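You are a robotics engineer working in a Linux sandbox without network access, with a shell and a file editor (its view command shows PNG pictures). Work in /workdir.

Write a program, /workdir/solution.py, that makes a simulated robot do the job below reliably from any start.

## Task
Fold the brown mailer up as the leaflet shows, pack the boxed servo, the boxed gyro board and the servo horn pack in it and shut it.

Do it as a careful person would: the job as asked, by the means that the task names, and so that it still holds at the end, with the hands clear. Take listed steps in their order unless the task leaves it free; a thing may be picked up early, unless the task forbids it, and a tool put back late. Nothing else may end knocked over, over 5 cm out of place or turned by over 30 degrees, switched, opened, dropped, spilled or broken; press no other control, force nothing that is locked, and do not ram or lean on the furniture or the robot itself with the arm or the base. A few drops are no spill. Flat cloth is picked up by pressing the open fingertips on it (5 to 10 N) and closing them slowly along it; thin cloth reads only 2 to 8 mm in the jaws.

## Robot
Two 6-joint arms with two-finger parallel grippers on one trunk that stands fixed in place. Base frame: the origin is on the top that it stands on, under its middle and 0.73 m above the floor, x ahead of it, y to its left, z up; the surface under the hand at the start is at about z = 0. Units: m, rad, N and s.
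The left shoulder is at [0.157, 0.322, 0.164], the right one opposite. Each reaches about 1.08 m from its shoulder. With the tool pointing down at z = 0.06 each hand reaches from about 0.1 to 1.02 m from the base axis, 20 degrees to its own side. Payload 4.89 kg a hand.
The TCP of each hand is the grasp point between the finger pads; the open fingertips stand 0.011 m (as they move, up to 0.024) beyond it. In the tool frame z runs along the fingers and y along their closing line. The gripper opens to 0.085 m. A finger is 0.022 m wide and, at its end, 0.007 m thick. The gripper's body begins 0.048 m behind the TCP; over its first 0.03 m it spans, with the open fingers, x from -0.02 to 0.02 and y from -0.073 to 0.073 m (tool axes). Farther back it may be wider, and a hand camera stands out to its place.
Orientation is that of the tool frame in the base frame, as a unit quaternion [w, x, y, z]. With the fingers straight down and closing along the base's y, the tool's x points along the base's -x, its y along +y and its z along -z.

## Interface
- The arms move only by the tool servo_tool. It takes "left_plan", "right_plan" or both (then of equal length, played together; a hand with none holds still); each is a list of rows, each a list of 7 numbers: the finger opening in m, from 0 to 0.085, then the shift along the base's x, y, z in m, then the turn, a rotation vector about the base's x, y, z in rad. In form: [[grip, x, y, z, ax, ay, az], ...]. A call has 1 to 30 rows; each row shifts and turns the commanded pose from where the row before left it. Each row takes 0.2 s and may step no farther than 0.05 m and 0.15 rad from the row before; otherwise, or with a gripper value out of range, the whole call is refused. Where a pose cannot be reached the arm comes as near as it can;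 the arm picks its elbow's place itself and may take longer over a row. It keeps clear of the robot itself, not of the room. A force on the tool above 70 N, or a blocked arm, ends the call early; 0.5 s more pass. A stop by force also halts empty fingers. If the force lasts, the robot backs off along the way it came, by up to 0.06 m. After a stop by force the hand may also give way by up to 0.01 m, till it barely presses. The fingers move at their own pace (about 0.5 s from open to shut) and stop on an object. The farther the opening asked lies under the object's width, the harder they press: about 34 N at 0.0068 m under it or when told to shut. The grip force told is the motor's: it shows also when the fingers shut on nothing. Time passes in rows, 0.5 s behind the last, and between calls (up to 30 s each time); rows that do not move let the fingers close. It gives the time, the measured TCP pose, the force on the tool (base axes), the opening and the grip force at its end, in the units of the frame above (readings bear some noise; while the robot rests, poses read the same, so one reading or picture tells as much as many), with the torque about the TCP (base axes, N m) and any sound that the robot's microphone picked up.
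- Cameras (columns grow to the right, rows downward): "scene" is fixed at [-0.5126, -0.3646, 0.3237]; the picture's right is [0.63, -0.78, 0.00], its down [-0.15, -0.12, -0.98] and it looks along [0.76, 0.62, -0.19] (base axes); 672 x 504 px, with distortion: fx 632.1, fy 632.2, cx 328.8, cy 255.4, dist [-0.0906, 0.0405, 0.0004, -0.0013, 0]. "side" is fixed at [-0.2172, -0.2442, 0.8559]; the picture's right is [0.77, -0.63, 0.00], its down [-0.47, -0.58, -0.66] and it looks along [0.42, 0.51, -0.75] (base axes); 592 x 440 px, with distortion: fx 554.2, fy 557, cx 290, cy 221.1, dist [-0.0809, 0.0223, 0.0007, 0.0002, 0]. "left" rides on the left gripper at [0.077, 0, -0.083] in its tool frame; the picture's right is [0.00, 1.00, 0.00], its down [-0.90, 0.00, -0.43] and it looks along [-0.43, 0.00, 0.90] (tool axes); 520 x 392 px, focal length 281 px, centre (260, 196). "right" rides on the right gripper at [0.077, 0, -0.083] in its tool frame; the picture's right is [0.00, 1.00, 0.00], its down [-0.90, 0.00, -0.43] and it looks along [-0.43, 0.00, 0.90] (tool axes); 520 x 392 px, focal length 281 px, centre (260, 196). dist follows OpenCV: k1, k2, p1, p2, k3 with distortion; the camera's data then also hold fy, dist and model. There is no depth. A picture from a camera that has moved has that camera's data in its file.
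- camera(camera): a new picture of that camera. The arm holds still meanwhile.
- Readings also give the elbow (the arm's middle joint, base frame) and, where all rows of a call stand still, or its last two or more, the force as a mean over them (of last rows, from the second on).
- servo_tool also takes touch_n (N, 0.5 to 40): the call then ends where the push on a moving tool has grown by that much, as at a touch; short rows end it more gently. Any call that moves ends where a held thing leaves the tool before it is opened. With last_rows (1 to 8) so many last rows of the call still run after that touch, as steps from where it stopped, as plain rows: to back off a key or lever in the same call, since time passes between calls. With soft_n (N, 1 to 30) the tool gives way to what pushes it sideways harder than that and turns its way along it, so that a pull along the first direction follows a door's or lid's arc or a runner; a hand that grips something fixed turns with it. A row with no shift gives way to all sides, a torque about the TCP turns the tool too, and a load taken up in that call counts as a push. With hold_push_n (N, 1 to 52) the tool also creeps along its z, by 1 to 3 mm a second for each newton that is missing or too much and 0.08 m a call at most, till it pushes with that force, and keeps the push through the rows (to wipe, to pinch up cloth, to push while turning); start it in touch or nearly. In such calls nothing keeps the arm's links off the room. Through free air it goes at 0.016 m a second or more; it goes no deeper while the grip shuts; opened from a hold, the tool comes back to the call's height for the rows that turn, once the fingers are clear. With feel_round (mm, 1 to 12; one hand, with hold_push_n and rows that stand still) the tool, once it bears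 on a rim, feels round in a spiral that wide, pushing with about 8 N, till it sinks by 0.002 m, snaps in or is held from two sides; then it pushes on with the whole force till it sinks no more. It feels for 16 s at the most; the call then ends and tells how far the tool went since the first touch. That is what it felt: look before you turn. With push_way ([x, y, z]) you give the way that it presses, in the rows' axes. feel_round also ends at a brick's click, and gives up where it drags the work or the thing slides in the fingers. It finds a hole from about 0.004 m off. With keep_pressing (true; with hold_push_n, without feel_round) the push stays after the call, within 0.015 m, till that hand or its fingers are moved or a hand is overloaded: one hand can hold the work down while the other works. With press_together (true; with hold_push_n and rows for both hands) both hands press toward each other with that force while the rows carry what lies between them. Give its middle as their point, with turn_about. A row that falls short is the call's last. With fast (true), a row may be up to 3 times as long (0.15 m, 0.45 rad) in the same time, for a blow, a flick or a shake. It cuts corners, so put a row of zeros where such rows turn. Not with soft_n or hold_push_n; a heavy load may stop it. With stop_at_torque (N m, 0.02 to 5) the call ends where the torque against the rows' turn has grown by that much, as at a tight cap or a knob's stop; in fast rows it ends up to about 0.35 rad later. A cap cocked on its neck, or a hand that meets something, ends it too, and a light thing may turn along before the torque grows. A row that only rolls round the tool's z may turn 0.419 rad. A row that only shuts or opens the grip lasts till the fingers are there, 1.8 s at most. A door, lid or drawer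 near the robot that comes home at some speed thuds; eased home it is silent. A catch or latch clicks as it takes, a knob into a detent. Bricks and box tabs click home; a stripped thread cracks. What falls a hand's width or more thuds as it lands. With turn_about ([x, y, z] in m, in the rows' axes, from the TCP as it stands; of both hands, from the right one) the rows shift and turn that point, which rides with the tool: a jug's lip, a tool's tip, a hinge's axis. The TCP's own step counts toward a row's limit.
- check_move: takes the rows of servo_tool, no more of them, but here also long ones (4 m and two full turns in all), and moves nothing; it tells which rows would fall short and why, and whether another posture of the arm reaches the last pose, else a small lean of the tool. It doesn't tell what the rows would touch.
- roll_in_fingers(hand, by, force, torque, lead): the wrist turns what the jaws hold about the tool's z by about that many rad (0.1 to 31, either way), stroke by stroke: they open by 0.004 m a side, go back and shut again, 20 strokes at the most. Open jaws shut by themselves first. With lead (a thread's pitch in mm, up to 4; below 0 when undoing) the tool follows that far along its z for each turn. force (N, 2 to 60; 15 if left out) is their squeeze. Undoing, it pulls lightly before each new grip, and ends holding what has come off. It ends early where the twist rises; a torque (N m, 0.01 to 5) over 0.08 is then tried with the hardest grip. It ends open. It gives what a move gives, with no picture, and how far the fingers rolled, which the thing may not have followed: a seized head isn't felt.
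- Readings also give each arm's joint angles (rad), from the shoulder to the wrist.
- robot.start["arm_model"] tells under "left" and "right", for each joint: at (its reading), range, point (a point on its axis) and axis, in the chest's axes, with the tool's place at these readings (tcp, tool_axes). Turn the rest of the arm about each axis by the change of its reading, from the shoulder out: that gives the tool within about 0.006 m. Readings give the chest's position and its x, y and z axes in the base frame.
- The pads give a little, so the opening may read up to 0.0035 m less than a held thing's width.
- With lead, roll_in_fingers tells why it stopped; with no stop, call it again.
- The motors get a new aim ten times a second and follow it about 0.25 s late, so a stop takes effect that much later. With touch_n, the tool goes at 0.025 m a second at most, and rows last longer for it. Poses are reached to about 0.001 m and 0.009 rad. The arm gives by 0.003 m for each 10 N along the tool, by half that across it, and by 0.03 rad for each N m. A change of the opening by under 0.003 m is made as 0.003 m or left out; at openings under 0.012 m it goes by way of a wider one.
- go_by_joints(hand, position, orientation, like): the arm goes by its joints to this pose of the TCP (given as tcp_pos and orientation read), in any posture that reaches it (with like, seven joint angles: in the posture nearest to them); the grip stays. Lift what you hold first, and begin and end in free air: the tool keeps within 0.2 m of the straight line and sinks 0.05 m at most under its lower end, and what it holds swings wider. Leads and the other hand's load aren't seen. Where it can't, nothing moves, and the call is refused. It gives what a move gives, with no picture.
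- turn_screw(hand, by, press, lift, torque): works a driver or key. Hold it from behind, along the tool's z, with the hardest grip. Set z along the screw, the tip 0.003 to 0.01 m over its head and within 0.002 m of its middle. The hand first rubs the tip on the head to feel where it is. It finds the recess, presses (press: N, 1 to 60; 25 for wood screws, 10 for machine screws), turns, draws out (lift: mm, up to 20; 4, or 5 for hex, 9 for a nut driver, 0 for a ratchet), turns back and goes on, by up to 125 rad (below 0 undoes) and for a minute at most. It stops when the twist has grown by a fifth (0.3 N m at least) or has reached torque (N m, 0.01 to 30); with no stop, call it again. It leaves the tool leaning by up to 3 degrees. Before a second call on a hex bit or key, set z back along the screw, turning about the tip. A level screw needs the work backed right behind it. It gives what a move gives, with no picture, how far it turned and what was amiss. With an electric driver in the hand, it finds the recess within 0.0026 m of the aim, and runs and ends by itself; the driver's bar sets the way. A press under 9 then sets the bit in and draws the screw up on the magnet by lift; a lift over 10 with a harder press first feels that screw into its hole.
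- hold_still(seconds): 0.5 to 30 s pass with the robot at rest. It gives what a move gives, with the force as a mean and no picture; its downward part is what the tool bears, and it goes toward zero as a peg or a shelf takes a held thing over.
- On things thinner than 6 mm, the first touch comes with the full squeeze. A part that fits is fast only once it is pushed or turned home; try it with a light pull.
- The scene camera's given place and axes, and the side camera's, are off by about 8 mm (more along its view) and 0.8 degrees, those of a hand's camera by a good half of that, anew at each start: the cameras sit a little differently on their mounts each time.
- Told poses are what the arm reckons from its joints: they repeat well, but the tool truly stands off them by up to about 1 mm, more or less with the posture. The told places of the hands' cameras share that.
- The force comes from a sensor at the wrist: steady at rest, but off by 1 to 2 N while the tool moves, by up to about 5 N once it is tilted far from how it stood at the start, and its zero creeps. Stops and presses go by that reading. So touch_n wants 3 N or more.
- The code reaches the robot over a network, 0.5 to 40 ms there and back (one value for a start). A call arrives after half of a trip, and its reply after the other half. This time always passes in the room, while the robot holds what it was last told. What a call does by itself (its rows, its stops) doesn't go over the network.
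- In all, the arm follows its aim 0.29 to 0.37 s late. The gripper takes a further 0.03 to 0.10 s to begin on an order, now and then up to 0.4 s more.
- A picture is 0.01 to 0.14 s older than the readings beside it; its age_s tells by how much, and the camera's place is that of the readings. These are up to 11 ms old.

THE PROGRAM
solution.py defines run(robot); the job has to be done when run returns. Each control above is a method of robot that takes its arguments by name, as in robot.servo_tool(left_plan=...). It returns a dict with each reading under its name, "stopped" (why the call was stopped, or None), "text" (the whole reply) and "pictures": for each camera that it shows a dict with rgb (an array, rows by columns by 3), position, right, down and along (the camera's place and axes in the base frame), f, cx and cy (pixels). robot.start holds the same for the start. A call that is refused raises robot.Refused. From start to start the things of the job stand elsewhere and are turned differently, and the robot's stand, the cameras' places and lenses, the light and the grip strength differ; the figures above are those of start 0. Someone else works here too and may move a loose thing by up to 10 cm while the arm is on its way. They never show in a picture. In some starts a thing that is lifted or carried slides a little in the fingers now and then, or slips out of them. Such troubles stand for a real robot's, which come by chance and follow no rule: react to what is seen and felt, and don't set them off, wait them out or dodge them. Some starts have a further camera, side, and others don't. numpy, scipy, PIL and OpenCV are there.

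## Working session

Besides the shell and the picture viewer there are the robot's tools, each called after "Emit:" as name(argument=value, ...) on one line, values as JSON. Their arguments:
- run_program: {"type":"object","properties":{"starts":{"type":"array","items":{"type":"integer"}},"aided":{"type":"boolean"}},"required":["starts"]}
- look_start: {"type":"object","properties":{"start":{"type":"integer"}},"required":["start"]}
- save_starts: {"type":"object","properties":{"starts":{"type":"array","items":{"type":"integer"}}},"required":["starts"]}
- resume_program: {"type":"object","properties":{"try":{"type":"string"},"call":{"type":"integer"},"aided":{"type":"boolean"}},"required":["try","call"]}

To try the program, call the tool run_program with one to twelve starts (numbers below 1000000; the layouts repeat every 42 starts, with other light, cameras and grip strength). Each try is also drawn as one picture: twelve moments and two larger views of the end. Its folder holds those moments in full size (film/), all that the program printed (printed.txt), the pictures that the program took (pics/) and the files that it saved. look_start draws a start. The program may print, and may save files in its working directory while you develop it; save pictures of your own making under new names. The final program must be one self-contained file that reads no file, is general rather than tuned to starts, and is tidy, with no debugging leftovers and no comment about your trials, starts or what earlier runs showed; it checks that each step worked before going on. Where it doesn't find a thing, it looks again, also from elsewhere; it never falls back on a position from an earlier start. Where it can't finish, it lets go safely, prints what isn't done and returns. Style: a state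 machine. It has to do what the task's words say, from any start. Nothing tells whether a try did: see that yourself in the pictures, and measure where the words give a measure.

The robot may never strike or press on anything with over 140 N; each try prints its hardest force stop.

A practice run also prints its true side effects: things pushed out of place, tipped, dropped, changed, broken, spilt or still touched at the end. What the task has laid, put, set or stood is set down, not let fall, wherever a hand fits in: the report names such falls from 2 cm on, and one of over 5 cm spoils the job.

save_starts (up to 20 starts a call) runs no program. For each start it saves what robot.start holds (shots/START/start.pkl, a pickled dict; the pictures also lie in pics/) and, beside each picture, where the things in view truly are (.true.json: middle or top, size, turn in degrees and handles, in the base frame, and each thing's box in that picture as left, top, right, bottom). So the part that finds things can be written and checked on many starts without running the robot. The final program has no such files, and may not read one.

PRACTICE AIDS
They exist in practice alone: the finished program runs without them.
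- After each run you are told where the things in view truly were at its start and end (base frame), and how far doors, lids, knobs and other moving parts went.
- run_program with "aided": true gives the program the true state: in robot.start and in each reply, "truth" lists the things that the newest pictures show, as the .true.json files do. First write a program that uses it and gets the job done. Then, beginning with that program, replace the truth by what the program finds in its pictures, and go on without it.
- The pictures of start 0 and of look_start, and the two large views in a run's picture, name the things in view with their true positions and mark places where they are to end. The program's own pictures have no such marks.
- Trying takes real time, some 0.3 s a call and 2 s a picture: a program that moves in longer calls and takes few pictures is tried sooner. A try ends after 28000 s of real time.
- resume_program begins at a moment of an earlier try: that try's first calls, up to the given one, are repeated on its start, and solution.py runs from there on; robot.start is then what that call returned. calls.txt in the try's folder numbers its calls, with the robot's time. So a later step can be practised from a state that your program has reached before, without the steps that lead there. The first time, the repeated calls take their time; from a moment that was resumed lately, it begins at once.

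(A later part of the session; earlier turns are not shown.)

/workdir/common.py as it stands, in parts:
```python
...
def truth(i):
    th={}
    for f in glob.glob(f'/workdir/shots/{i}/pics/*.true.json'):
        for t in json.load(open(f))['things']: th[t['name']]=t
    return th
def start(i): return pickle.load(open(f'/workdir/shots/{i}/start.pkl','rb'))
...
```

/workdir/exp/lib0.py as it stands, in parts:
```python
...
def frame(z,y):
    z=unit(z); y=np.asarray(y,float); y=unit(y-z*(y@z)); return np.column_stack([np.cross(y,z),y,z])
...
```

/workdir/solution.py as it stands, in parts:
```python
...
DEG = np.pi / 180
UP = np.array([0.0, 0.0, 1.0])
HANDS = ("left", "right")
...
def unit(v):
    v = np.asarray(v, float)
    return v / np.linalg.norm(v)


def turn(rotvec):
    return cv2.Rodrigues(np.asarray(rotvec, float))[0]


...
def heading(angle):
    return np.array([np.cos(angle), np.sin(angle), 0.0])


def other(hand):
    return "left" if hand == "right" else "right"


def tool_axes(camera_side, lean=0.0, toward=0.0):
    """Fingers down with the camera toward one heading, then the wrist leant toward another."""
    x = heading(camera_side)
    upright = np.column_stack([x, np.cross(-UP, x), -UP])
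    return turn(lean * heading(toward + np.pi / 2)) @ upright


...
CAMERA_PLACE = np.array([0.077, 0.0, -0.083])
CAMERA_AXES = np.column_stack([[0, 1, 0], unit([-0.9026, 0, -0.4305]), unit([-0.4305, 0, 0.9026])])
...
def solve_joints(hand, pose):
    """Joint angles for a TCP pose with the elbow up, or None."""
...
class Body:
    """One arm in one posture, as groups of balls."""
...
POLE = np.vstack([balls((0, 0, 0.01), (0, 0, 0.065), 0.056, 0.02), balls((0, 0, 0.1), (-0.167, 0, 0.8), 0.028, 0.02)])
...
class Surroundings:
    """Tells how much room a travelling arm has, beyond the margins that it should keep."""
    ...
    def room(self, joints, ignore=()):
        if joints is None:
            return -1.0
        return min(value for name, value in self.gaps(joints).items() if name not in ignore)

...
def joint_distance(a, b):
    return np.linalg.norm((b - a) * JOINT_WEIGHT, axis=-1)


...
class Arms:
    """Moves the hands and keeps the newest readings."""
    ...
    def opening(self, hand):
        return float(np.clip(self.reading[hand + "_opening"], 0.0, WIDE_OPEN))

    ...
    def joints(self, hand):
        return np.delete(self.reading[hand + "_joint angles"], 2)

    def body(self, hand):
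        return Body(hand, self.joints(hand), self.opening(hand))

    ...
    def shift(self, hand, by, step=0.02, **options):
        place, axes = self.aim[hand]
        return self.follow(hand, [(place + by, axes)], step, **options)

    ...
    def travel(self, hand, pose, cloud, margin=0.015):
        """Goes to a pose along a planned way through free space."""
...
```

View /workdir/v/leaf_s.jpg

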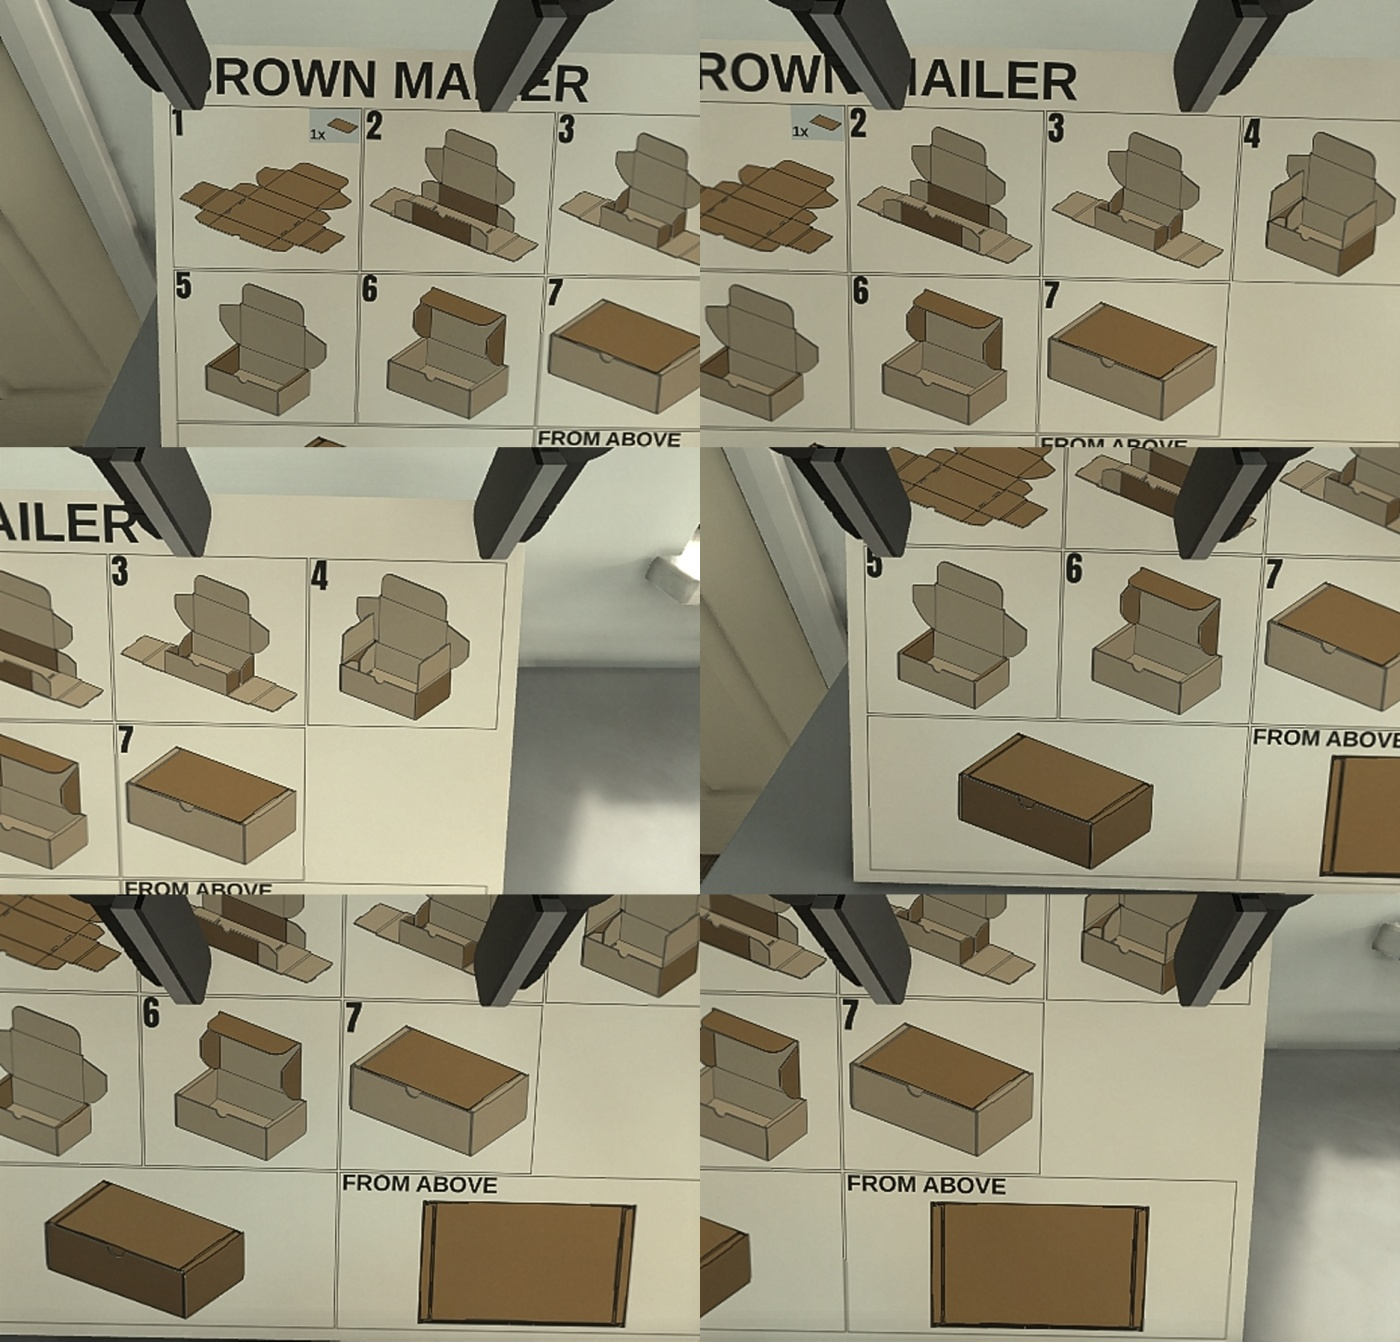

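```bash
cd /workdir; cat exp/g1.py; cat exp/leaf.py; ls exp v; python3 - <<'E'
from common import *
for i in range(42):
    t=truth(i); s=start(i)
    def f(n):
        v=t.get(n); 
        return '   --   ' if v is None else '%5.2f %5.2f %4d'%(v['centre'][0],v['centre'][1],v['yaw'])
    lf=[k for k in t if 'leaf' in k]
    print(i,'side' in s['pictures'],'|',f('brown mailer'),'|',f('boxed servo'),'|',f('boxed gyro board'),'|',f('servo horn pack'),'|',[ (np.round(t[k].get('centre',t[k].get('top')),2).tolist(),t[k].get('yaw')) for k in lf])
E
```

```text
def run(robot):
    d = Dev(robot); d.see(cams=('left', 'right', 'side', 'scene')); a = d.arms
    h, st, hold = d.choose(front_strokes(d.m.folds), base_holds(d.m.folds))
    d.hold(other(h), hold); d.raising(h, st, 10, marks=(4,)); d.release()
    d.carry((0.2, -0.05), 220)
    h, st, hold = d.choose(back_strokes(d.m.folds), side_holds(d.m.folds))
    d.hold(other(h), hold, 35); d.raising(h, st, 9, marks=(4, 16, 24)); d.release()
    d.carry((0.28, -0.05), 260)
from common import truth as _truth
def leaflet_cloud(c,yaw):
    A=turn(yaw*DEG*UP); P=[]
    for x in np.linspace(-0.21,0.21,15):
        for s in np.linspace(0,1,11): P.append([x,-0.0965+0.135*s,0.265*s])
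    for x in (-0.21,0.21):
        for s in np.linspace(0,1,8): P.append([x,0.0965-0.058*s,0.265*s])
    return np.array(P)@A.T+[c[0],c[1],0]
LEAF=np.vstack([leaflet_cloud(t['mailer leaflet']['centre'],t['mailer leaflet']['yaw']) for t in map(_truth,range(42)) if 'mailer leaflet' in t])
exp:
c2.py
chk.py
dev.py
e1.py
e2.py
e3.py
e4.py
e5.py
e6.py
e7.py
e8.py
f1.py
f2.py
f3.py
f4.py
f9.py
fitcol.py
fitpole.py
g1.py
g2.py
kin.py
leaf.py
lib0.py
s1.py
st.py
t1.py
t2.py

v:
A.png
A_s.jpg
B.png
B_s.jpg
a.png
leaf.png
leaf_s.jpg
scene_all.png
side_all.png
tmp.jpg
0 True |  0.10  0.22  -86 |  0.21  0.44  -48 |  0.37 -0.09 -116 |  0.26  0.00  141 | [([0.51, 0.22, 0.13], -92.0)]
1 True |  0.34 -0.20  115 |  0.26 -0.46   61 |  0.11 -0.08   47 |  0.04 -0.15 -166 | []
2 True |  0.05  0.17  -90 |  0.29  0.39  115 |  0.16 -0.19   65 |  0.18 -0.06   65 | [([0.53, 0.26, 0.13], -91.0)]
3 True |  0.07  0.20  -87 |  0.21  0.42  121 |  0.00 -0.09   -3 |  0.27  0.01    7 | [([0.47, 0.18, 0.13], -88.0)]
4 True |  0.31 -0.45  100 |  0.25 -0.73   62 |  0.01 -0.15   51 |  0.15 -0.29 -131 | []
5 True |  0.31 -0.42   89 |  0.16 -0.70 -158 |  0.14 -0.17  -89 |  0.04 -0.26  115 | []
6 True |  0.12  0.23  -83 |  0.23  0.44  152 |  0.24 -0.04  125 |  0.10 -0.08  -80 | [([0.54, 0.12, 0.13], -81.0)]
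7 True |  0.06  0.19 -106 |  0.23  0.43  -74 |  0.14 -0.03 -126 |  0.26 -0.06  -81 | [([0.52, 0.34, 0.13], -91.0)]
8 True |  0.15  0.20 -125 |  0.37  0.41  -35 |  0.26 -0.08  150 |  0.11 -0.09    3 | [([0.55, 0.2, 0.13], -99.0)]
9 True |  0.02  0.19  -99 |  0.23  0.38  128 |  0.11 -0.01  171 |  0.26 -0.00   -6 | [([0.48, 0.27, 0.13], -99.0)]
10 True |  0.12  0.19 -118 |  0.28  0.47  111 |  0.14 -0.06  147 |  0.22 -0.10   37 | [([0.52, 0.29, 0.13], -92.0)]
11 True |  0.24 -0.42   74 |  0.10 -0.70   69 |  0.07 -0.10  -41 |  0.03 -0.20  -62 | []
12 True |  0.12  0.17 -120 |  0.32  0.33   43 |  0.26 -0.16  -23 |  0.12 -0.15    7 | [([0.56, 0.22, 0.13], -73.0)]
13 True |  0.07  0.18  -93 |  0.21  0.42 -108 |  0.28 -0.10   52 |  0.15 -0.07  -54 | [([0.5, 0.12, 0.13], -92.0)]
14 True |  0.18  0.18  -90 |  0.28  0.40   11 |  0.33 -0.00  117 |  0.18 -0.12  -84 | [([0.57, 0.11, 0.13], -86.0)]
15 True |  0.26 -0.36   99 |  0.03 -0.65  -50 |  0.39 -0.11  140 |  0.16 -0.06  101 | []
16 True |  0.14  0.08  -77 |  0.26  0.45 -143 |  0.34 -0.08   -1 |  0.26 -0.18  171 | [([0.53, 0.28, 0.13], -88.0)]
17 True |  0.14  0.23  -71 |  0.32  0.45 -178 |  0.29  0.02  -54 |  0.20 -0.10    6 | [([0.54, 0.12, 0.13], -101.0)]
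18 True |  0.16  0.22 -115 |  0.35  0.38  -55 |  0.30 -0.03   45 |  0.14 -0.18  119 | [([0.56, 0.21, 0.13], -73.0)]
19 True |  0.14  0.23  -58 |  0.33  0.49   82 |  0.22 -0.03 -147 |  0.17 -0.16 -151 | [([0.55, 0.21, 0.13], -105.0)]
20 True |  0.27 -0.34  113 |  0.25 -0.57   -2 |  0.12 -0.03   72 |  0.05 -0.21  113 | []
21 True |  0.22 -0.43  104 |  0.06 -0.71  171 |  0.27 -0.17 -165 |  0.07 -0.19 -102 | []
22 True |  0.08  0.16  -85 |  0.27  0.43    8 |  0.33 -0.18  179 |  0.15 -0.11 -114 | [([0.54, 0.19, 0.13], -105.0)]
23 True |  0.27 -0.09  123 |  0.24 -0.35 -131 |  0.06  0.09   40 |  0.26  0.21  -30 | []
24 True |  0.04  0.23  -77 |  0.32  0.41  167 |  0.25  0.08 -117 |    --    | [([0.53, 0.14, 0.13], -81.0)]
25 True |  0.07  0.18 -129 |  0.30  0.52   15 |  0.07 -0.08  113 |  0.32 -0.10  125 | [([0.52, 0.36, 0.13], -87.0)]
26 True |  0.06  0.18  -79 |  0.35  0.53   48 |  0.37  0.03 -175 |  0.24 -0.01   84 | [([0.52, 0.33, 0.13], -92.0)]
27 True |  0.11  0.18 -103 |  0.30  0.44  165 |  0.11 -0.19   70 |  0.38 -0.02  176 | [([0.57, 0.18, 0.13], -79.0)]
28 True |  0.07  0.17 -110 |  0.32  0.29   30 |  0.35 -0.06 -130 |  0.31 -0.18  -83 | [([0.58, 0.15, 0.13], -92.0)]
29 True |  0.27 -0.54   69 |  0.10 -0.76  -16 |  0.40 -0.21   90 |    --    | []
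30 True |  0.14  0.23  -53 |  0.30  0.55  -59 |  0.36 -0.06  103 |  0.16 -0.08  161 | [([0.57, 0.21, 0.13], -81.0)]
31 True |  0.34 -0.66   55 |  0.09 -0.82  -92 |  0.22 -0.32   87 |  0.35 -0.37   51 | []
32 True |  0.01  0.21  -81 |  0.26  0.44 -115 |  0.29  0.07    2 |  0.22 -0.07   97 | [([0.46, 0.09, 0.13], -89.0)]
33 True |  0.24 -0.36  106 |  0.19 -0.67  -95 |  0.04 -0.12  153 |  0.02 -0.23  -41 | []
34 True |  0.08  0.16  -77 |  0.23  0.43   17 |  0.35  0.01 -145 |  0.23 -0.14 -134 | [([0.56, 0.24, 0.13], -75.0)]
35 True |  0.23 -0.43  104 |  0.09 -0.68  111 |  0.17 -0.16  142 |  0.34 -0.22   79 | []
36 True |  0.01  0.19 -112 |  0.19  0.36  155 |  0.11 -0.15   19 |  0.33  0.06   24 | [([0.51, 0.31, 0.13], -96.0)]
37 True |  0.06  0.17  -56 |  0.29  0.45  106 |  0.21 -0.10 -170 |  0.31 -0.20 -139 | [([0.54, 0.17, 0.13], -92.0)]
38 True |  0.14  0.15  -90 |  0.23  0.42 -126 |  0.21 -0.17   36 |  0.04 -0.16   84 | [([0.54, 0.26, 0.13], -80.0)]
39 True |  0.11  0.15  -92 |  0.38  0.31   -5 |  0.27 -0.06  -20 |  0.12 -0.14  -86 | [([0.56, 0.18, 0.13], -83.0)]
40 True |  0.11  0.22  -99 |  0.28  0.40  111 |  0.20 -0.08  148 |  0.41 -0.06   91 | [([0.57, 0.07, 0.13], -97.0)]
41 True |  0.08  0.17  -85 |  0.28  0.37  -53 |  0.23 -0.03   60 |  0.13 -0.21 -164 | [([0.54, 0.18, 0.13], -83.0)]
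```

```bash
cd /workdir; python3 - <<'E'
from common import *
ims=[]
for i in [0,1,2,4,8,12,15,19,21,24,27,29,31,32,35,36,40,43,45,47]:
    s=start(i); p=s['pictures']
    best=max(('left','right'),key=lambda h:((p[h]['rgb'][...,0].astype(int)-p[h]['rgb'][...,2])>30).mean()) if i%42 not in (1,4,5,11,15,20,21,23,29,31,33,35) else 'right'
    im=cv2.resize(p[best]['rgb'],(390,294),interpolation=cv2.INTER_AREA).copy(); cv2.putText(im,f'{i}{best[0]}',(5,20),0,0.7,(255,0,255),2); ims.append(im)
cv2.imwrite('v/tmp.jpg',np.vstack([np.hstack(ims[k:k+4]) for k in range(0,20,4)])[:,:,::-1])
E
```

```text
(no output)
```

View /workdir/v/tmp.jpg

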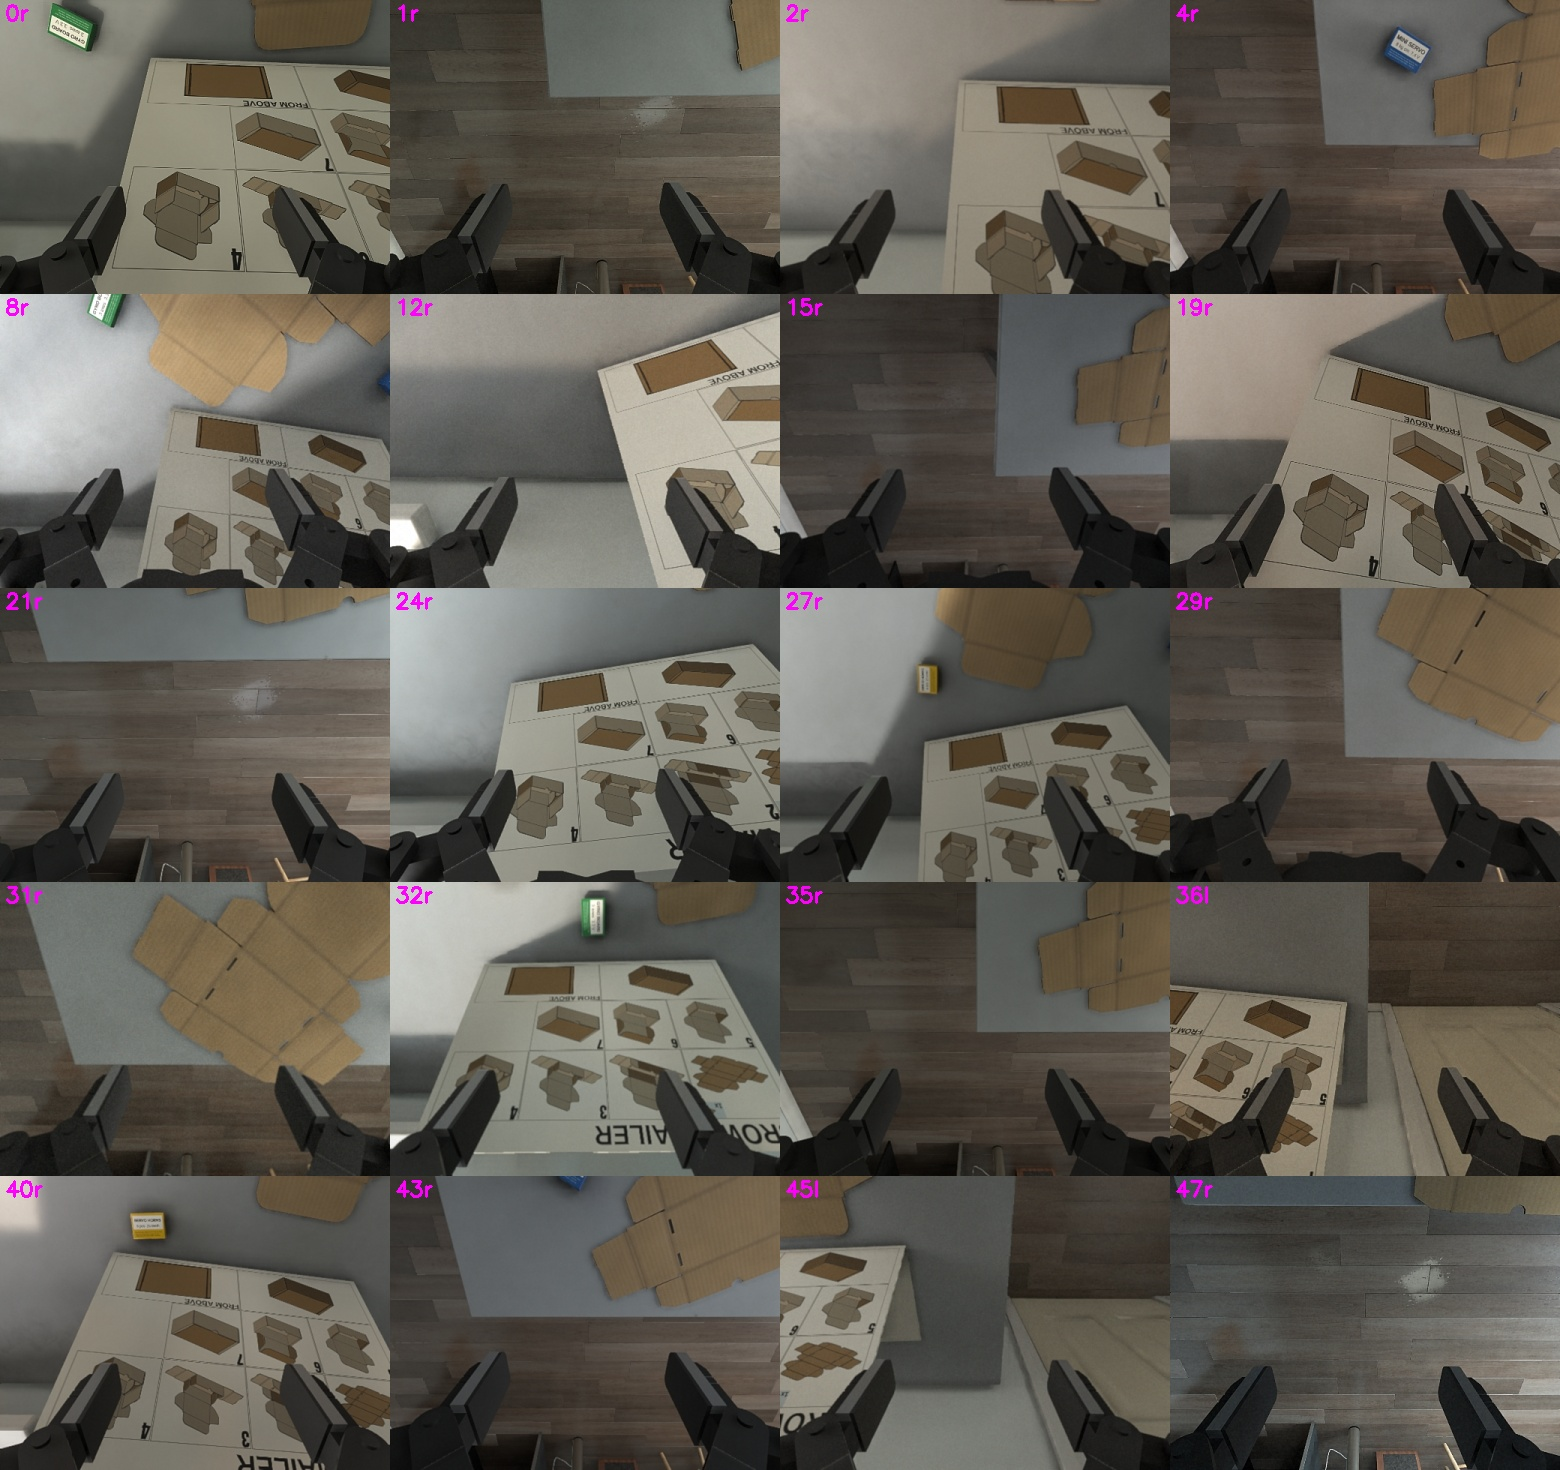

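```bash
cd /workdir; cat > parts/p5_pictures.py <<'E'


# ---------------------------------------------------------------- pictures

SIGHT_LINE = unit([-0.24, 0, 0.97])
FIELD_OF_VIEW = np.array([0.88, 0.66])


def camera_pose(pose):
    return pose[0] + pose[1] @ CAMERA_PLACE, pose[1] @ CAMERA_AXES


def in_front_of(camera, shapes):
    """The balls that the camera may see, in its own frame."""
    centres = (shapes[:, :3] - camera[0]) @ camera[1]
    ahead = (centres[:, 2] > 0.03) & (np.linalg.norm(centres, axis=1) > shapes[:, 3] + 0.025)
    return centres[ahead], shapes[ahead, 3]


def in_view(camera, points, shapes):
    """Which points lie in the camera's picture with none of the balls before them."""
    seen = (points - camera[0]) @ camera[1]
    inside = np.all(np.abs(seen[:, :2]) < FIELD_OF_VIEW * seen[:, 2:], axis=1)
    centres, radii = in_front_of(camera, shapes)
    far = np.linalg.norm(seen, axis=1, keepdims=True)
    along = np.clip(seen / far @ centres.T, 0, far)
    squared = (centres ** 2).sum(1) - 2 * along * (seen / far @ centres.T) + along ** 2
    return inside & np.all(squared > (radii + 0.003) ** 2, axis=1)


def view_poses(target, distance, slants):
    """TCP poses that aim the hand's camera at a target, from each (tilt, bearing) in degrees."""
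    for tilt, bearing in slants:
        back = np.cos(tilt * DEG) * UP + np.sin(tilt * DEG) * heading(bearing * DEG)
        for side in range(0, 360, 20):
            upright = tool_axes(side * DEG)
            axis = np.cross(upright @ SIGHT_LINE, -back)
            axes = turn(axis / np.sinc(np.arcsin(np.linalg.norm(axis)) / np.pi)) @ upright
            yield target + distance * back - axes @ CAMERA_PLACE, axes


class Picture:
    """A hand camera's picture, with the parts that the robot itself hides."""

    def __init__(self, hand, data, shapes):
        self.hand = hand
        self.rgb = np.asarray(data["rgb"])
        self.told = np.array(data["position"]), np.column_stack([data["right"], data["down"], data["along"]])
        self.focal, self.middle = data["f"], np.array([data["cx"], data["cy"]]) - 0.5
        self.mount(np.zeros(6))
        self.shade = np.log(cv2.GaussianBlur(self.rgb.astype(np.float32), (0, 0), 0.7) + 6)
        self.clear = np.ones(self.rgb.shape[:2], np.uint8)
        for centre, radius in zip(*in_front_of(self.told, shapes)):
            u, v = np.clip(self.middle + self.focal * centre[:2] / centre[2], -5000, 5000)
            size = self.focal * (radius + 0.003) * np.linalg.norm(centre) / centre[2] ** 2
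            cv2.circle(self.clear, (int(u), int(v)), int(min(size, 2000)) + 2, 0, -1)

    def mount(self, error):
        """Sets how far the camera sits off its told place and axes."""
        self.eye, self.axes = self.told[0] + self.told[1] @ error[:3], self.told[1] @ turn(error[3:])

    def project(self, points):
        seen = (np.asarray(points) - self.eye) @ self.axes
        return np.where(seen[..., 2:] > 0.02, self.middle + self.focal * seen[..., :2] / seen[..., 2:], -999.0)

    def rays(self, pixels):
        flat = (np.asarray(pixels, float) - self.middle) / self.focal
        return np.concatenate([flat, np.ones_like(flat[..., :1])], -1) @ self.axes.T

    def ground(self, pixels, height=0.0):
        rays = self.rays(pixels)
        return self.eye + rays * (height - self.eye[2]) / np.minimum(rays[..., 2:], -1e-3)

    def shows(self, pixels):
        return sample(self.clear, pixels, cv2.INTER_NEAREST) > 0


def sample(image, pixels, way=cv2.INTER_LINEAR):
    """The image's values at an array of pixels; zero beyond its rim."""
    pixels = np.asarray(pixels, np.float32)
    rows = pixels.reshape(-1, pixels.shape[-2] if pixels.ndim > 2 else 1, 2)
    values = cv2.remap(image, rows, None, way, borderMode=cv2.BORDER_CONSTANT)
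    return values.reshape(pixels.shape[:-1] + image.shape[2:])
E
cat > exp/h1.py <<'E'
import pickle, time
def run(robot):
    a = Arms(robot); log = []
    def snap(h):
        r = robot.camera(camera=h); a.reading = r
        log.append(dict(hand=h, data=r['pictures'][h], joints={k: a.joints(k) for k in HANDS}, opening={k: a.opening(k) for k in HANDS}, pose=a.pose(h), truth=r.get('truth')))
    roof = np.array([(x, y, 0.27) for x in np.arange(-0.3, 0.7, 0.04) for y in np.arange(-0.9, 0.9, 0.04) if x > 0.42 or x < -0.2])
    for h in HANDS: a.shift(h, (0.42 - a.aim[h][0][2]) * UP, 0.045)
    rest = {h: (np.array([0.4, s * 0.5, 0.42]), tool_axes(np.pi)) for h, s in zip(HANDS, (1, -1))}
    for h in ('right', 'left'): a.travel(h, rest[h], roof)
    for h, ys in (('right', (-0.62, -0.22)), ('left', (0.5, 0.12))):
        for y in ys:
            t0 = time.time()
            target = np.array([0.28, y, 0]); pts = target + np.array([(x, v, 0) for x in np.linspace(-0.3, 0.3, 7) for v in np.linspace(-0.3, 0.3, 7)])
            near = a.body(other(h)); space = Surroundings(h, a.opening(h), near, roof, 0.02); best = (-9,)
            for pose in view_poses(target, 0.56, [(0, 0), (8, 0), (8, 90), (8, 270), (8, 180)]):
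                q = solve_joints(h, pose)
                if space.room(q) < 0.02: continue
                sc = in_view(camera_pose(pose), pts, np.vstack([Body(h, q, a.opening(h)).whole, near.whole, POLE])).mean() - 0.1 * joint_distance(q, a.joints(h))
                if sc > best[0]: best = (sc, pose)
            print(h, y, round(best[0], 2), np.round(best[1][0], 2), np.round(best[1][1][:, 0], 2), round(time.time() - t0, 2))
            a.travel(h, best[1], roof); snap(h); a.shift(h, np.array([-0.035, 0.035, 0]), 0.045); snap(h)
        a.travel(h, rest[h], roof)
    pickle.dump(log, open('log.pkl', 'wb'))
E
cat > mk.sh <<'E'
#!/bin/bash
cd /workdir; cat parts/p[1-9]_*.py "$@" > solution.py; python3 -m py_compile solution.py
E
./mk.sh exp/h1.py
```

```text
(no output)
```

Emit:
run_program(starts=[32,31,19,47], aided=true)

```text
start 32: the program crashed; ended at 15 s after 7 calls; force stops 0; side effects: none; picture: runs/044_start32/film.png
truly, at the start (base frame, m): brown mailer middle [0.013, 0.213, 0.002], turned -81.0 degrees; boxed servo middle [0.261, 0.444, 0.01], turned -115.0 degrees; brown mailer inside top [0.017, 0.214, 0.003], turned -81.0 degrees; boxed gyro board middle [0.294, 0.072, 0.009], turned 2.0 degrees; servo horn pack middle [0.222, -0.069, 0.009], turned 97.0 degrees; mailer leaflet middle [0.461, 0.086, 0.133], turned -89.0 degrees; light switch rocker middle [0.684, 0.4, 0.463], turned to 7.0 degrees (shut -7.0, open 7.0); brown mailer right lid wing middle [0.203, 0.138, 0.002], turned to 0.0 degrees (shut 90.0, open 0.0); brown mailer tuck flap middle [0.267, 0.256, 0.002], turned to -0.0 degrees (shut 90.0, open 0.0); brown mailer left lid wing middle [0.168, 0.346, 0.002], turned to 0.0 degrees (shut 90.0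, open 0.0); brown mailer lid middle [0.185, 0.242, 0.002], turned to -0.0 degrees (shut 90.0, open 0.0); brown mailer right back ear middle [0.118, 0.114, 0.002], turned to 0.0 degrees (shut 90.0, open 0.0); door lever middle [0.722, 0.811, 0.291], turned to -0.0 degrees (shut 0.0, open 40.0)
truly, at the end (base frame, m): brown mailer middle [0.013, 0.213, 0.002], turned -81.0 degrees; boxed servo middle [0.261, 0.444, 0.01], turned -115.0 degrees; brown mailer inside top [0.017, 0.214, 0.003], turned -81.0 degrees; boxed gyro board middle [0.294, 0.072, 0.009], turned 2.0 degrees; servo horn pack middle [0.222, -0.069, 0.009], turned 97.0 degrees; light switch rocker middle [0.684, 0.4, 0.463], turned to 7.0 degrees (shut -7.0, open 7.0)
truly, parts that move: light switch rocker turns from -7 (shut) to 7 (open) degrees: 7 at the start, 7 to 7 on the way, 7 at the end; brown mailer right lid wing turns from 90 (shut) to 0 (open) degrees: 0 at the start, 0 to 0 on the way, 0 at the end; brown mailer tuck flap turns from 90 (shut) to 0 (open) degrees: -0 at the start, -0 to -0 on the way, -0 at the end; brown mailer left lid wing turns from 90 (shut) to 0 (open) degrees: 0 at the start, 0 to 0 on the way, 0 at the end; brown mailer lid turns from 90 (shut) to 0 (open) degrees: -0 at the start, -0 to -0 on the way, -0 at the end; brown mailer right back ear turns from 90 (shut) to 0 (open) degrees: 0 at the start, 0 to 0 on the way, 0 at the end; door lever turns from 0 (shut) to 40 (open) degrees: -0 at the start, -0 to -0 on the way, -0 at the end
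right -0.62 0.83 [ 0.32 -0.59  0.46] [-0.74  0.66  0.15] 0.14
Traceback (most recent call last):
  File "solution.py", line 1024, in run
    a.travel(h, best[1], roof); snap(h); a.shift(h, np.array([-0.035, 0.035, 0]), 0.045); snap(h)
                                ~~~~^^^
  File "solution.py", line 1008, in snap
    log.append(dict(hand=h, data=r['pictures'][h], joints={k: a.joints(k) for k in HANDS}, opening={k: a.opening(k) for k in HANDS}, pose=a.pose(h), truth=r.get('truth')))
                                                              ~~~~~~~~^^^
  File "solution.py", line 450, in joints
    return np.delete(self.reading[hand + "_joint angles"], 2)
                     ~~~~~~~~~~~~^^^^^^^^^^^^^^^^^^^^^^^^
KeyError: 'left_joint angles'

start 31: the program crashed; ended at 19 s after 7 calls; force stops 0; side effects: none; picture: runs/044_start31/film.png
truly, at the start (base frame, m): brown mailer middle [0.342, -0.662, 0.002], turned 55.0 degrees; boxed servo middle [0.088, -0.824, 0.01], turned -92.0 degrees; brown mailer inside top [0.338, -0.66, 0.003], turned 55.0 degrees; boxed gyro board middle [0.221, -0.315, 0.009], turned 87.0 degrees; servo horn pack middle [0.352, -0.371, 0.009], turned 51.0 degrees; brown mailer left outer wall middle [0.27, -0.764, 0.002], turned to -0.0 degrees (shut 90.0, open 0.0); brown mailer left wall top middle [0.25, -0.793, 0.002], turned to 0.0 degrees (shut 90.0, open 0.0); brown mailer left front ear middle [0.346, -0.806, 0.002], turned to -0.0 degrees (shut 90.0, open 0.0); brown mailer left inner wall middle [0.23, -0.821, 0.002], turned to 0.0 degrees (shut 90.0, open 0.0); brown mailer left back ear middle [0.205, -0.706, 0.002], turned to 0.0 degrees (shut 90.0, open 0.0); brown mailer front wall middle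 [0.413, -0.712, 0.002], turned to 0.0 degrees (shut 90.0, open 0.0); brown mailer back wall middle [0.269, -0.611, 0.002], turned to -0.0 degrees (shut 90.0, open 0.0); brown mailer left lid wing middle [0.138, -0.647, 0.002], turned to 0.0 degrees (shut 90.0, open 0.0); brown mailer lid middle [0.199, -0.562, 0.002], turned to -0.0 degrees (shut 90.0, open 0.0); brown mailer right front ear middle [0.479, -0.618, 0.002], turned to -0.0 degrees (shut 90.0, open 0.0); brown mailer right outer wall middle [0.414, -0.56, 0.002], turned to -0.0 degrees (shut 90.0, open 0.0)
truly, at the end (base frame, m): brown mailer middle [0.342, -0.662, 0.002], turned 55.0 degrees; boxed servo middle [0.088, -0.824, 0.01], turned -92.0 degrees; brown mailer inside top [0.338, -0.66, 0.003], turned 55.0 degrees; boxed gyro board middle [0.221, -0.315, 0.009], turned 87.0 degrees; servo horn pack middle [0.352, -0.371, 0.009], turned 51.0 degrees
truly, parts that move: brown mailer left outer wall turns from 90 (shut) to 0 (open) degrees: -0 at the start, -0 to -0 on the way, -0 at the end; brown mailer left wall top turns from 90 (shut) to 0 (open) degrees: 0 at the start, 0 to 0 on the way, 0 at the end; brown mailer left front ear turns from 90 (shut) to 0 (open) degrees: -0 at the start, -0 to -0 on the way, -0 at the end; brown mailer left inner wall turns from 90 (shut) to 0 (open) degrees: 0 at the start, 0 to 0 on the way, 0 at the end; brown mailer left back ear turns from 90 (shut) to 0 (open) degrees: 0 at the start, 0 to 0 on the way, 0 at the end; brown mailer front wall turns from 90 (shut) to 0 (open) degrees: 0 at the start, 0 to 0 on the way, 0 at the end; brown mailer back wall turns from 90 (shut) to 0 (open) degrees: -0 at the start, -0 to -0 on the way, -0 at the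 end; brown mailer left lid wing turns from 90 (shut) to 0 (open) degrees: 0 at the start, 0 to 0 on the way, 0 at the end
right -0.62 0.83 [ 0.32 -0.59  0.46] [-0.74  0.66  0.15] 0.16
Traceback (most recent call last):
  File "solution.py", line 1024, in run
    a.travel(h, best[1], roof); snap(h); a.shift(h, np.array([-0.035, 0.035, 0]), 0.045); snap(h)
                                ~~~~^^^
  File "solution.py", line 1008, in snap
    log.append(dict(hand=h, data=r['pictures'][h], joints={k: a.joints(k) for k in HANDS}, opening={k: a.opening(k) for k in HANDS}, pose=a.pose(h), truth=r.get('truth')))
                                                              ~~~~~~~~^^^
  File "solution.py", line 450, in joints
    return np.delete(self.reading[hand + "_joint angles"], 2)
                     ~~~~~~~~~~~~^^^^^^^^^^^^^^^^^^^^^^^^
KeyError: 'left_joint angles'

start 19: the program crashed; ended at 16 s after 7 calls; force stops 0; side effects: none; picture: runs/044_start19/film.png
truly, at the start (base frame, m): brown mailer middle [0.145, 0.233, 0.002], turned -58.0 degrees; boxed servo middle [0.332, 0.487, 0.01], turned 82.0 degrees; brown mailer inside top [0.148, 0.235, 0.003], turned -58.0 degrees; boxed gyro board middle [0.218, -0.03, 0.009], turned -147.0 degrees; servo horn pack middle [0.169, -0.161, 0.009], turned -151.0 degrees; mailer leaflet middle [0.554, 0.214, 0.133], turned -105.0 degrees; brown mailer tuck flap middle [0.363, 0.369, 0.002], turned to -0.0 degrees (shut 90.0, open 0.0); brown mailer right lid wing middle [0.349, 0.237, 0.002], turned to 0.0 degrees (shut 90.0, open 0.0); brown mailer right back ear middle [0.279, 0.181, 0.002], turned to 0.0 degrees (shut 90.0, open 0.0); brown mailer left lid wing middle [0.237, 0.415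, 0.002], turned to 0.0 degrees (shut 90.0, open 0.0); brown mailer right inner wall middle [0.248, 0.068, 0.002], turned to 0.0 degrees (shut 90.0, open 0.0); brown mailer right wall top middle [0.23, 0.097, 0.002], turned to 0.0 degrees (shut 90.0, open 0.0); brown mailer lid middle [0.293, 0.325, 0.002], turned to -0.0 degrees (shut 90.0, open 0.0); brown mailer right outer wall middle [0.211, 0.127, 0.002], turned to -0.0 degrees (shut 90.0, open 0.0); light switch rocker middle [0.734, 0.4, 0.463], turned to 7.0 degrees (shut -7.0, open 7.0); brown mailer left back ear middle [0.157, 0.376, 0.002], turned to 0.0 degrees (shut 90.0, open 0.0)
truly, at the end (base frame, m): brown mailer middle [0.145, 0.233, 0.002], turned -58.0 degrees; boxed servo middle [0.332, 0.487, 0.01], turned 82.0 degrees; brown mailer inside top [0.148, 0.235, 0.003], turned -58.0 degrees; boxed gyro board middle [0.218, -0.03, 0.009], turned -147.0 degrees; servo horn pack middle [0.169, -0.161, 0.009], turned -151.0 degrees; light switch rocker middle [0.734, 0.4, 0.463], turned to 7.0 degrees (shut -7.0, open 7.0); brown mailer tuck flap middle [0.363, 0.369, 0.002], turned to -0.0 degrees (shut 90.0, open 0.0)
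truly, parts that move: brown mailer tuck flap turns from 90 (shut) to 0 (open) degrees: -0 at the start, -0 to -0 on the way, -0 at the end; brown mailer right lid wing turns from 90 (shut) to 0 (open) degrees: 0 at the start, 0 to 0 on the way, 0 at the end; brown mailer right back ear turns from 90 (shut) to 0 (open) degrees: 0 at the start, 0 to 0 on the way, 0 at the end; brown mailer left lid wing turns from 90 (shut) to 0 (open) degrees: 0 at the start, 0 to 0 on the way, 0 at the end; brown mailer right inner wall turns from 90 (shut) to 0 (open) degrees: 0 at the start, 0 to 0 on the way, 0 at the end; brown mailer right wall top turns from 90 (shut) to 0 (open) degrees: 0 at the start, 0 to 0 on the way, 0 at the end; brown mailer lid turns from 90 (shut) to 0 (open) degrees: -0 at the start, -0 to -0 on the way, -0 at the end; brown mailer right outer wall turns from 90 (shut) to 0 (open) degrees: -0 at the start, -0 to -0 on the way, -0 at the end
right -0.62 0.83 [ 0.32 -0.59  0.46] [-0.74  0.66  0.15] 0.15
Traceback (most recent call last):
  File "solution.py", line 1024, in run
    a.travel(h, best[1], roof); snap(h); a.shift(h, np.array([-0.035, 0.035, 0]), 0.045); snap(h)
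                                ~~~~^^^
  File "solution.py", line 1008, in snap
    log.append(dict(hand=h, data=r['pictures'][h], joints={k: a.joints(k) for k in HANDS}, opening={k: a.opening(k) for k in HANDS}, pose=a.pose(h), truth=r.get('truth')))
                                                              ~~~~~~~~^^^
  File "solution.py", line 450, in joints
    return np.delete(self.reading[hand + "_joint angles"], 2)
                     ~~~~~~~~~~~~^^^^^^^^^^^^^^^^^^^^^^^^
KeyError: 'left_joint angles'

start 47: the program crashed; ended at 18 s after 7 calls; force stops 0; side effects: none; picture: runs/044_start47/film.png
truly, at the start (base frame, m): brown mailer middle [0.306, -0.417, 0.002], turned 89.0 degrees; boxed servo middle [0.162, -0.701, 0.01], turned -158.0 degrees; brown mailer inside top [0.302, -0.417, 0.003], turned 89.0 degrees; boxed gyro board middle [0.141, -0.17, 0.009], turned -89.0 degrees; servo horn pack middle [0.035, -0.258, 0.009], turned 115.0 degrees; brown mailer left front ear middle [0.39, -0.534, 0.002], turned to -0.0 degrees (shut 90.0, open 0.0); brown mailer left inner wall middle [0.302, -0.611, 0.002], turned to 0.0 degrees (shut 90.0, open 0.0); brown mailer left wall top middle [0.303, -0.577, 0.002], turned to 0.0 degrees (shut 90.0, open 0.0); brown mailer left outer wall middle [0.303, -0.542, 0.002], turned to -0.0 degrees (shut 90.0, open 0.0); brown mailer front wall middle [0.393, -0.419, 0.002], turned to 0.0 degrees (shut 90.0, open 0.0); brown mailer right front ear middle [0.395, -0.304, 0.002], turned to -0.0 degrees (shut 90.0, open 0.0); brown mailer right inner wall middle [0.31, -0.223, 0.002], turned to 0.0 degrees (shut 90.0, open 0.0); brown mailer right wall top middle [0.309, -0.257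, 0.002], turned to 0.0 degrees (shut 90.0, open 0.0); brown mailer left back ear middle [0.217, -0.53, 0.002], turned to 0.0 degrees (shut 90.0, open 0.0); brown mailer right outer wall middle [0.308, -0.292, 0.002], turned to -0.0 degrees (shut 90.0, open 0.0); brown mailer back wall middle [0.218, -0.415, 0.002], turned to -0.0 degrees (shut 90.0, open 0.0)
truly, at the end (base frame, m): brown mailer middle [0.306, -0.417, 0.002], turned 89.0 degrees; boxed servo middle [0.162, -0.701, 0.01], turned -158.0 degrees; brown mailer inside top [0.302, -0.417, 0.003], turned 89.0 degrees; boxed gyro board middle [0.141, -0.17, 0.009], turned -89.0 degrees; servo horn pack middle [0.035, -0.258, 0.009], turned 115.0 degrees
truly, parts that move: brown mailer left front ear turns from 90 (shut) to 0 (open) degrees: -0 at the start, -0 to -0 on the way, -0 at the end; brown mailer left inner wall turns from 90 (shut) to 0 (open) degrees: 0 at the start, 0 to 0 on the way, 0 at the end; brown mailer left wall top turns from 90 (shut) to 0 (open) degrees: 0 at the start, 0 to 0 on the way, 0 at the end; brown mailer left outer wall turns from 90 (shut) to 0 (open) degrees: -0 at the start, -0 to -0 on the way, -0 at the end; brown mailer front wall turns from 90 (shut) to 0 (open) degrees: 0 at the start, 0 to 0 on the way, 0 at the end; brown mailer right front ear turns from 90 (shut) to 0 (open) degrees: -0 at the start, -0 to -0 on the way, -0 at the end; brown mailer right inner wall turns from 90 (shut) to 0 (open) degrees: 0 at the start, 0 to 0 on the way, 0 at the end; brown mailer right wall top turns from 90 (shut) to 0 (open) degrees: 0 at the start, 0 to 0 on the way, 0 at the end
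right -0.62 0.83 [ 0.32 -0.59  0.46] [-0.74  0.66  0.15] 0.15
Traceback (most recent call last):
  File "solution.py", line 1024, in run
    a.travel(h, best[1], roof); snap(h); a.shift(h, np.array([-0.035, 0.035, 0]), 0.045); snap(h)
                                ~~~~^^^
  File "solution.py", line 1008, in snap
    log.append(dict(hand=h, data=r['pictures'][h], joints={k: a.joints(k) for k in HANDS}, opening={k: a.opening(k) for k in HANDS}, pose=a.pose(h), truth=r.get('truth')))
                                                              ~~~~~~~~^^^
  File "solution.py", line 450, in joints
    return np.delete(self.reading[hand + "_joint angles"], 2)
                     ~~~~~~~~~~~~^^^^^^^^^^^^^^^^^^^^^^^^
KeyError: 'left_joint angles'
```

```bash
cd /workdir; sed -i 's/; a.reading = r$//' exp/h1.py; ./mk.sh exp/h1.py
```

```text
(no output)
```

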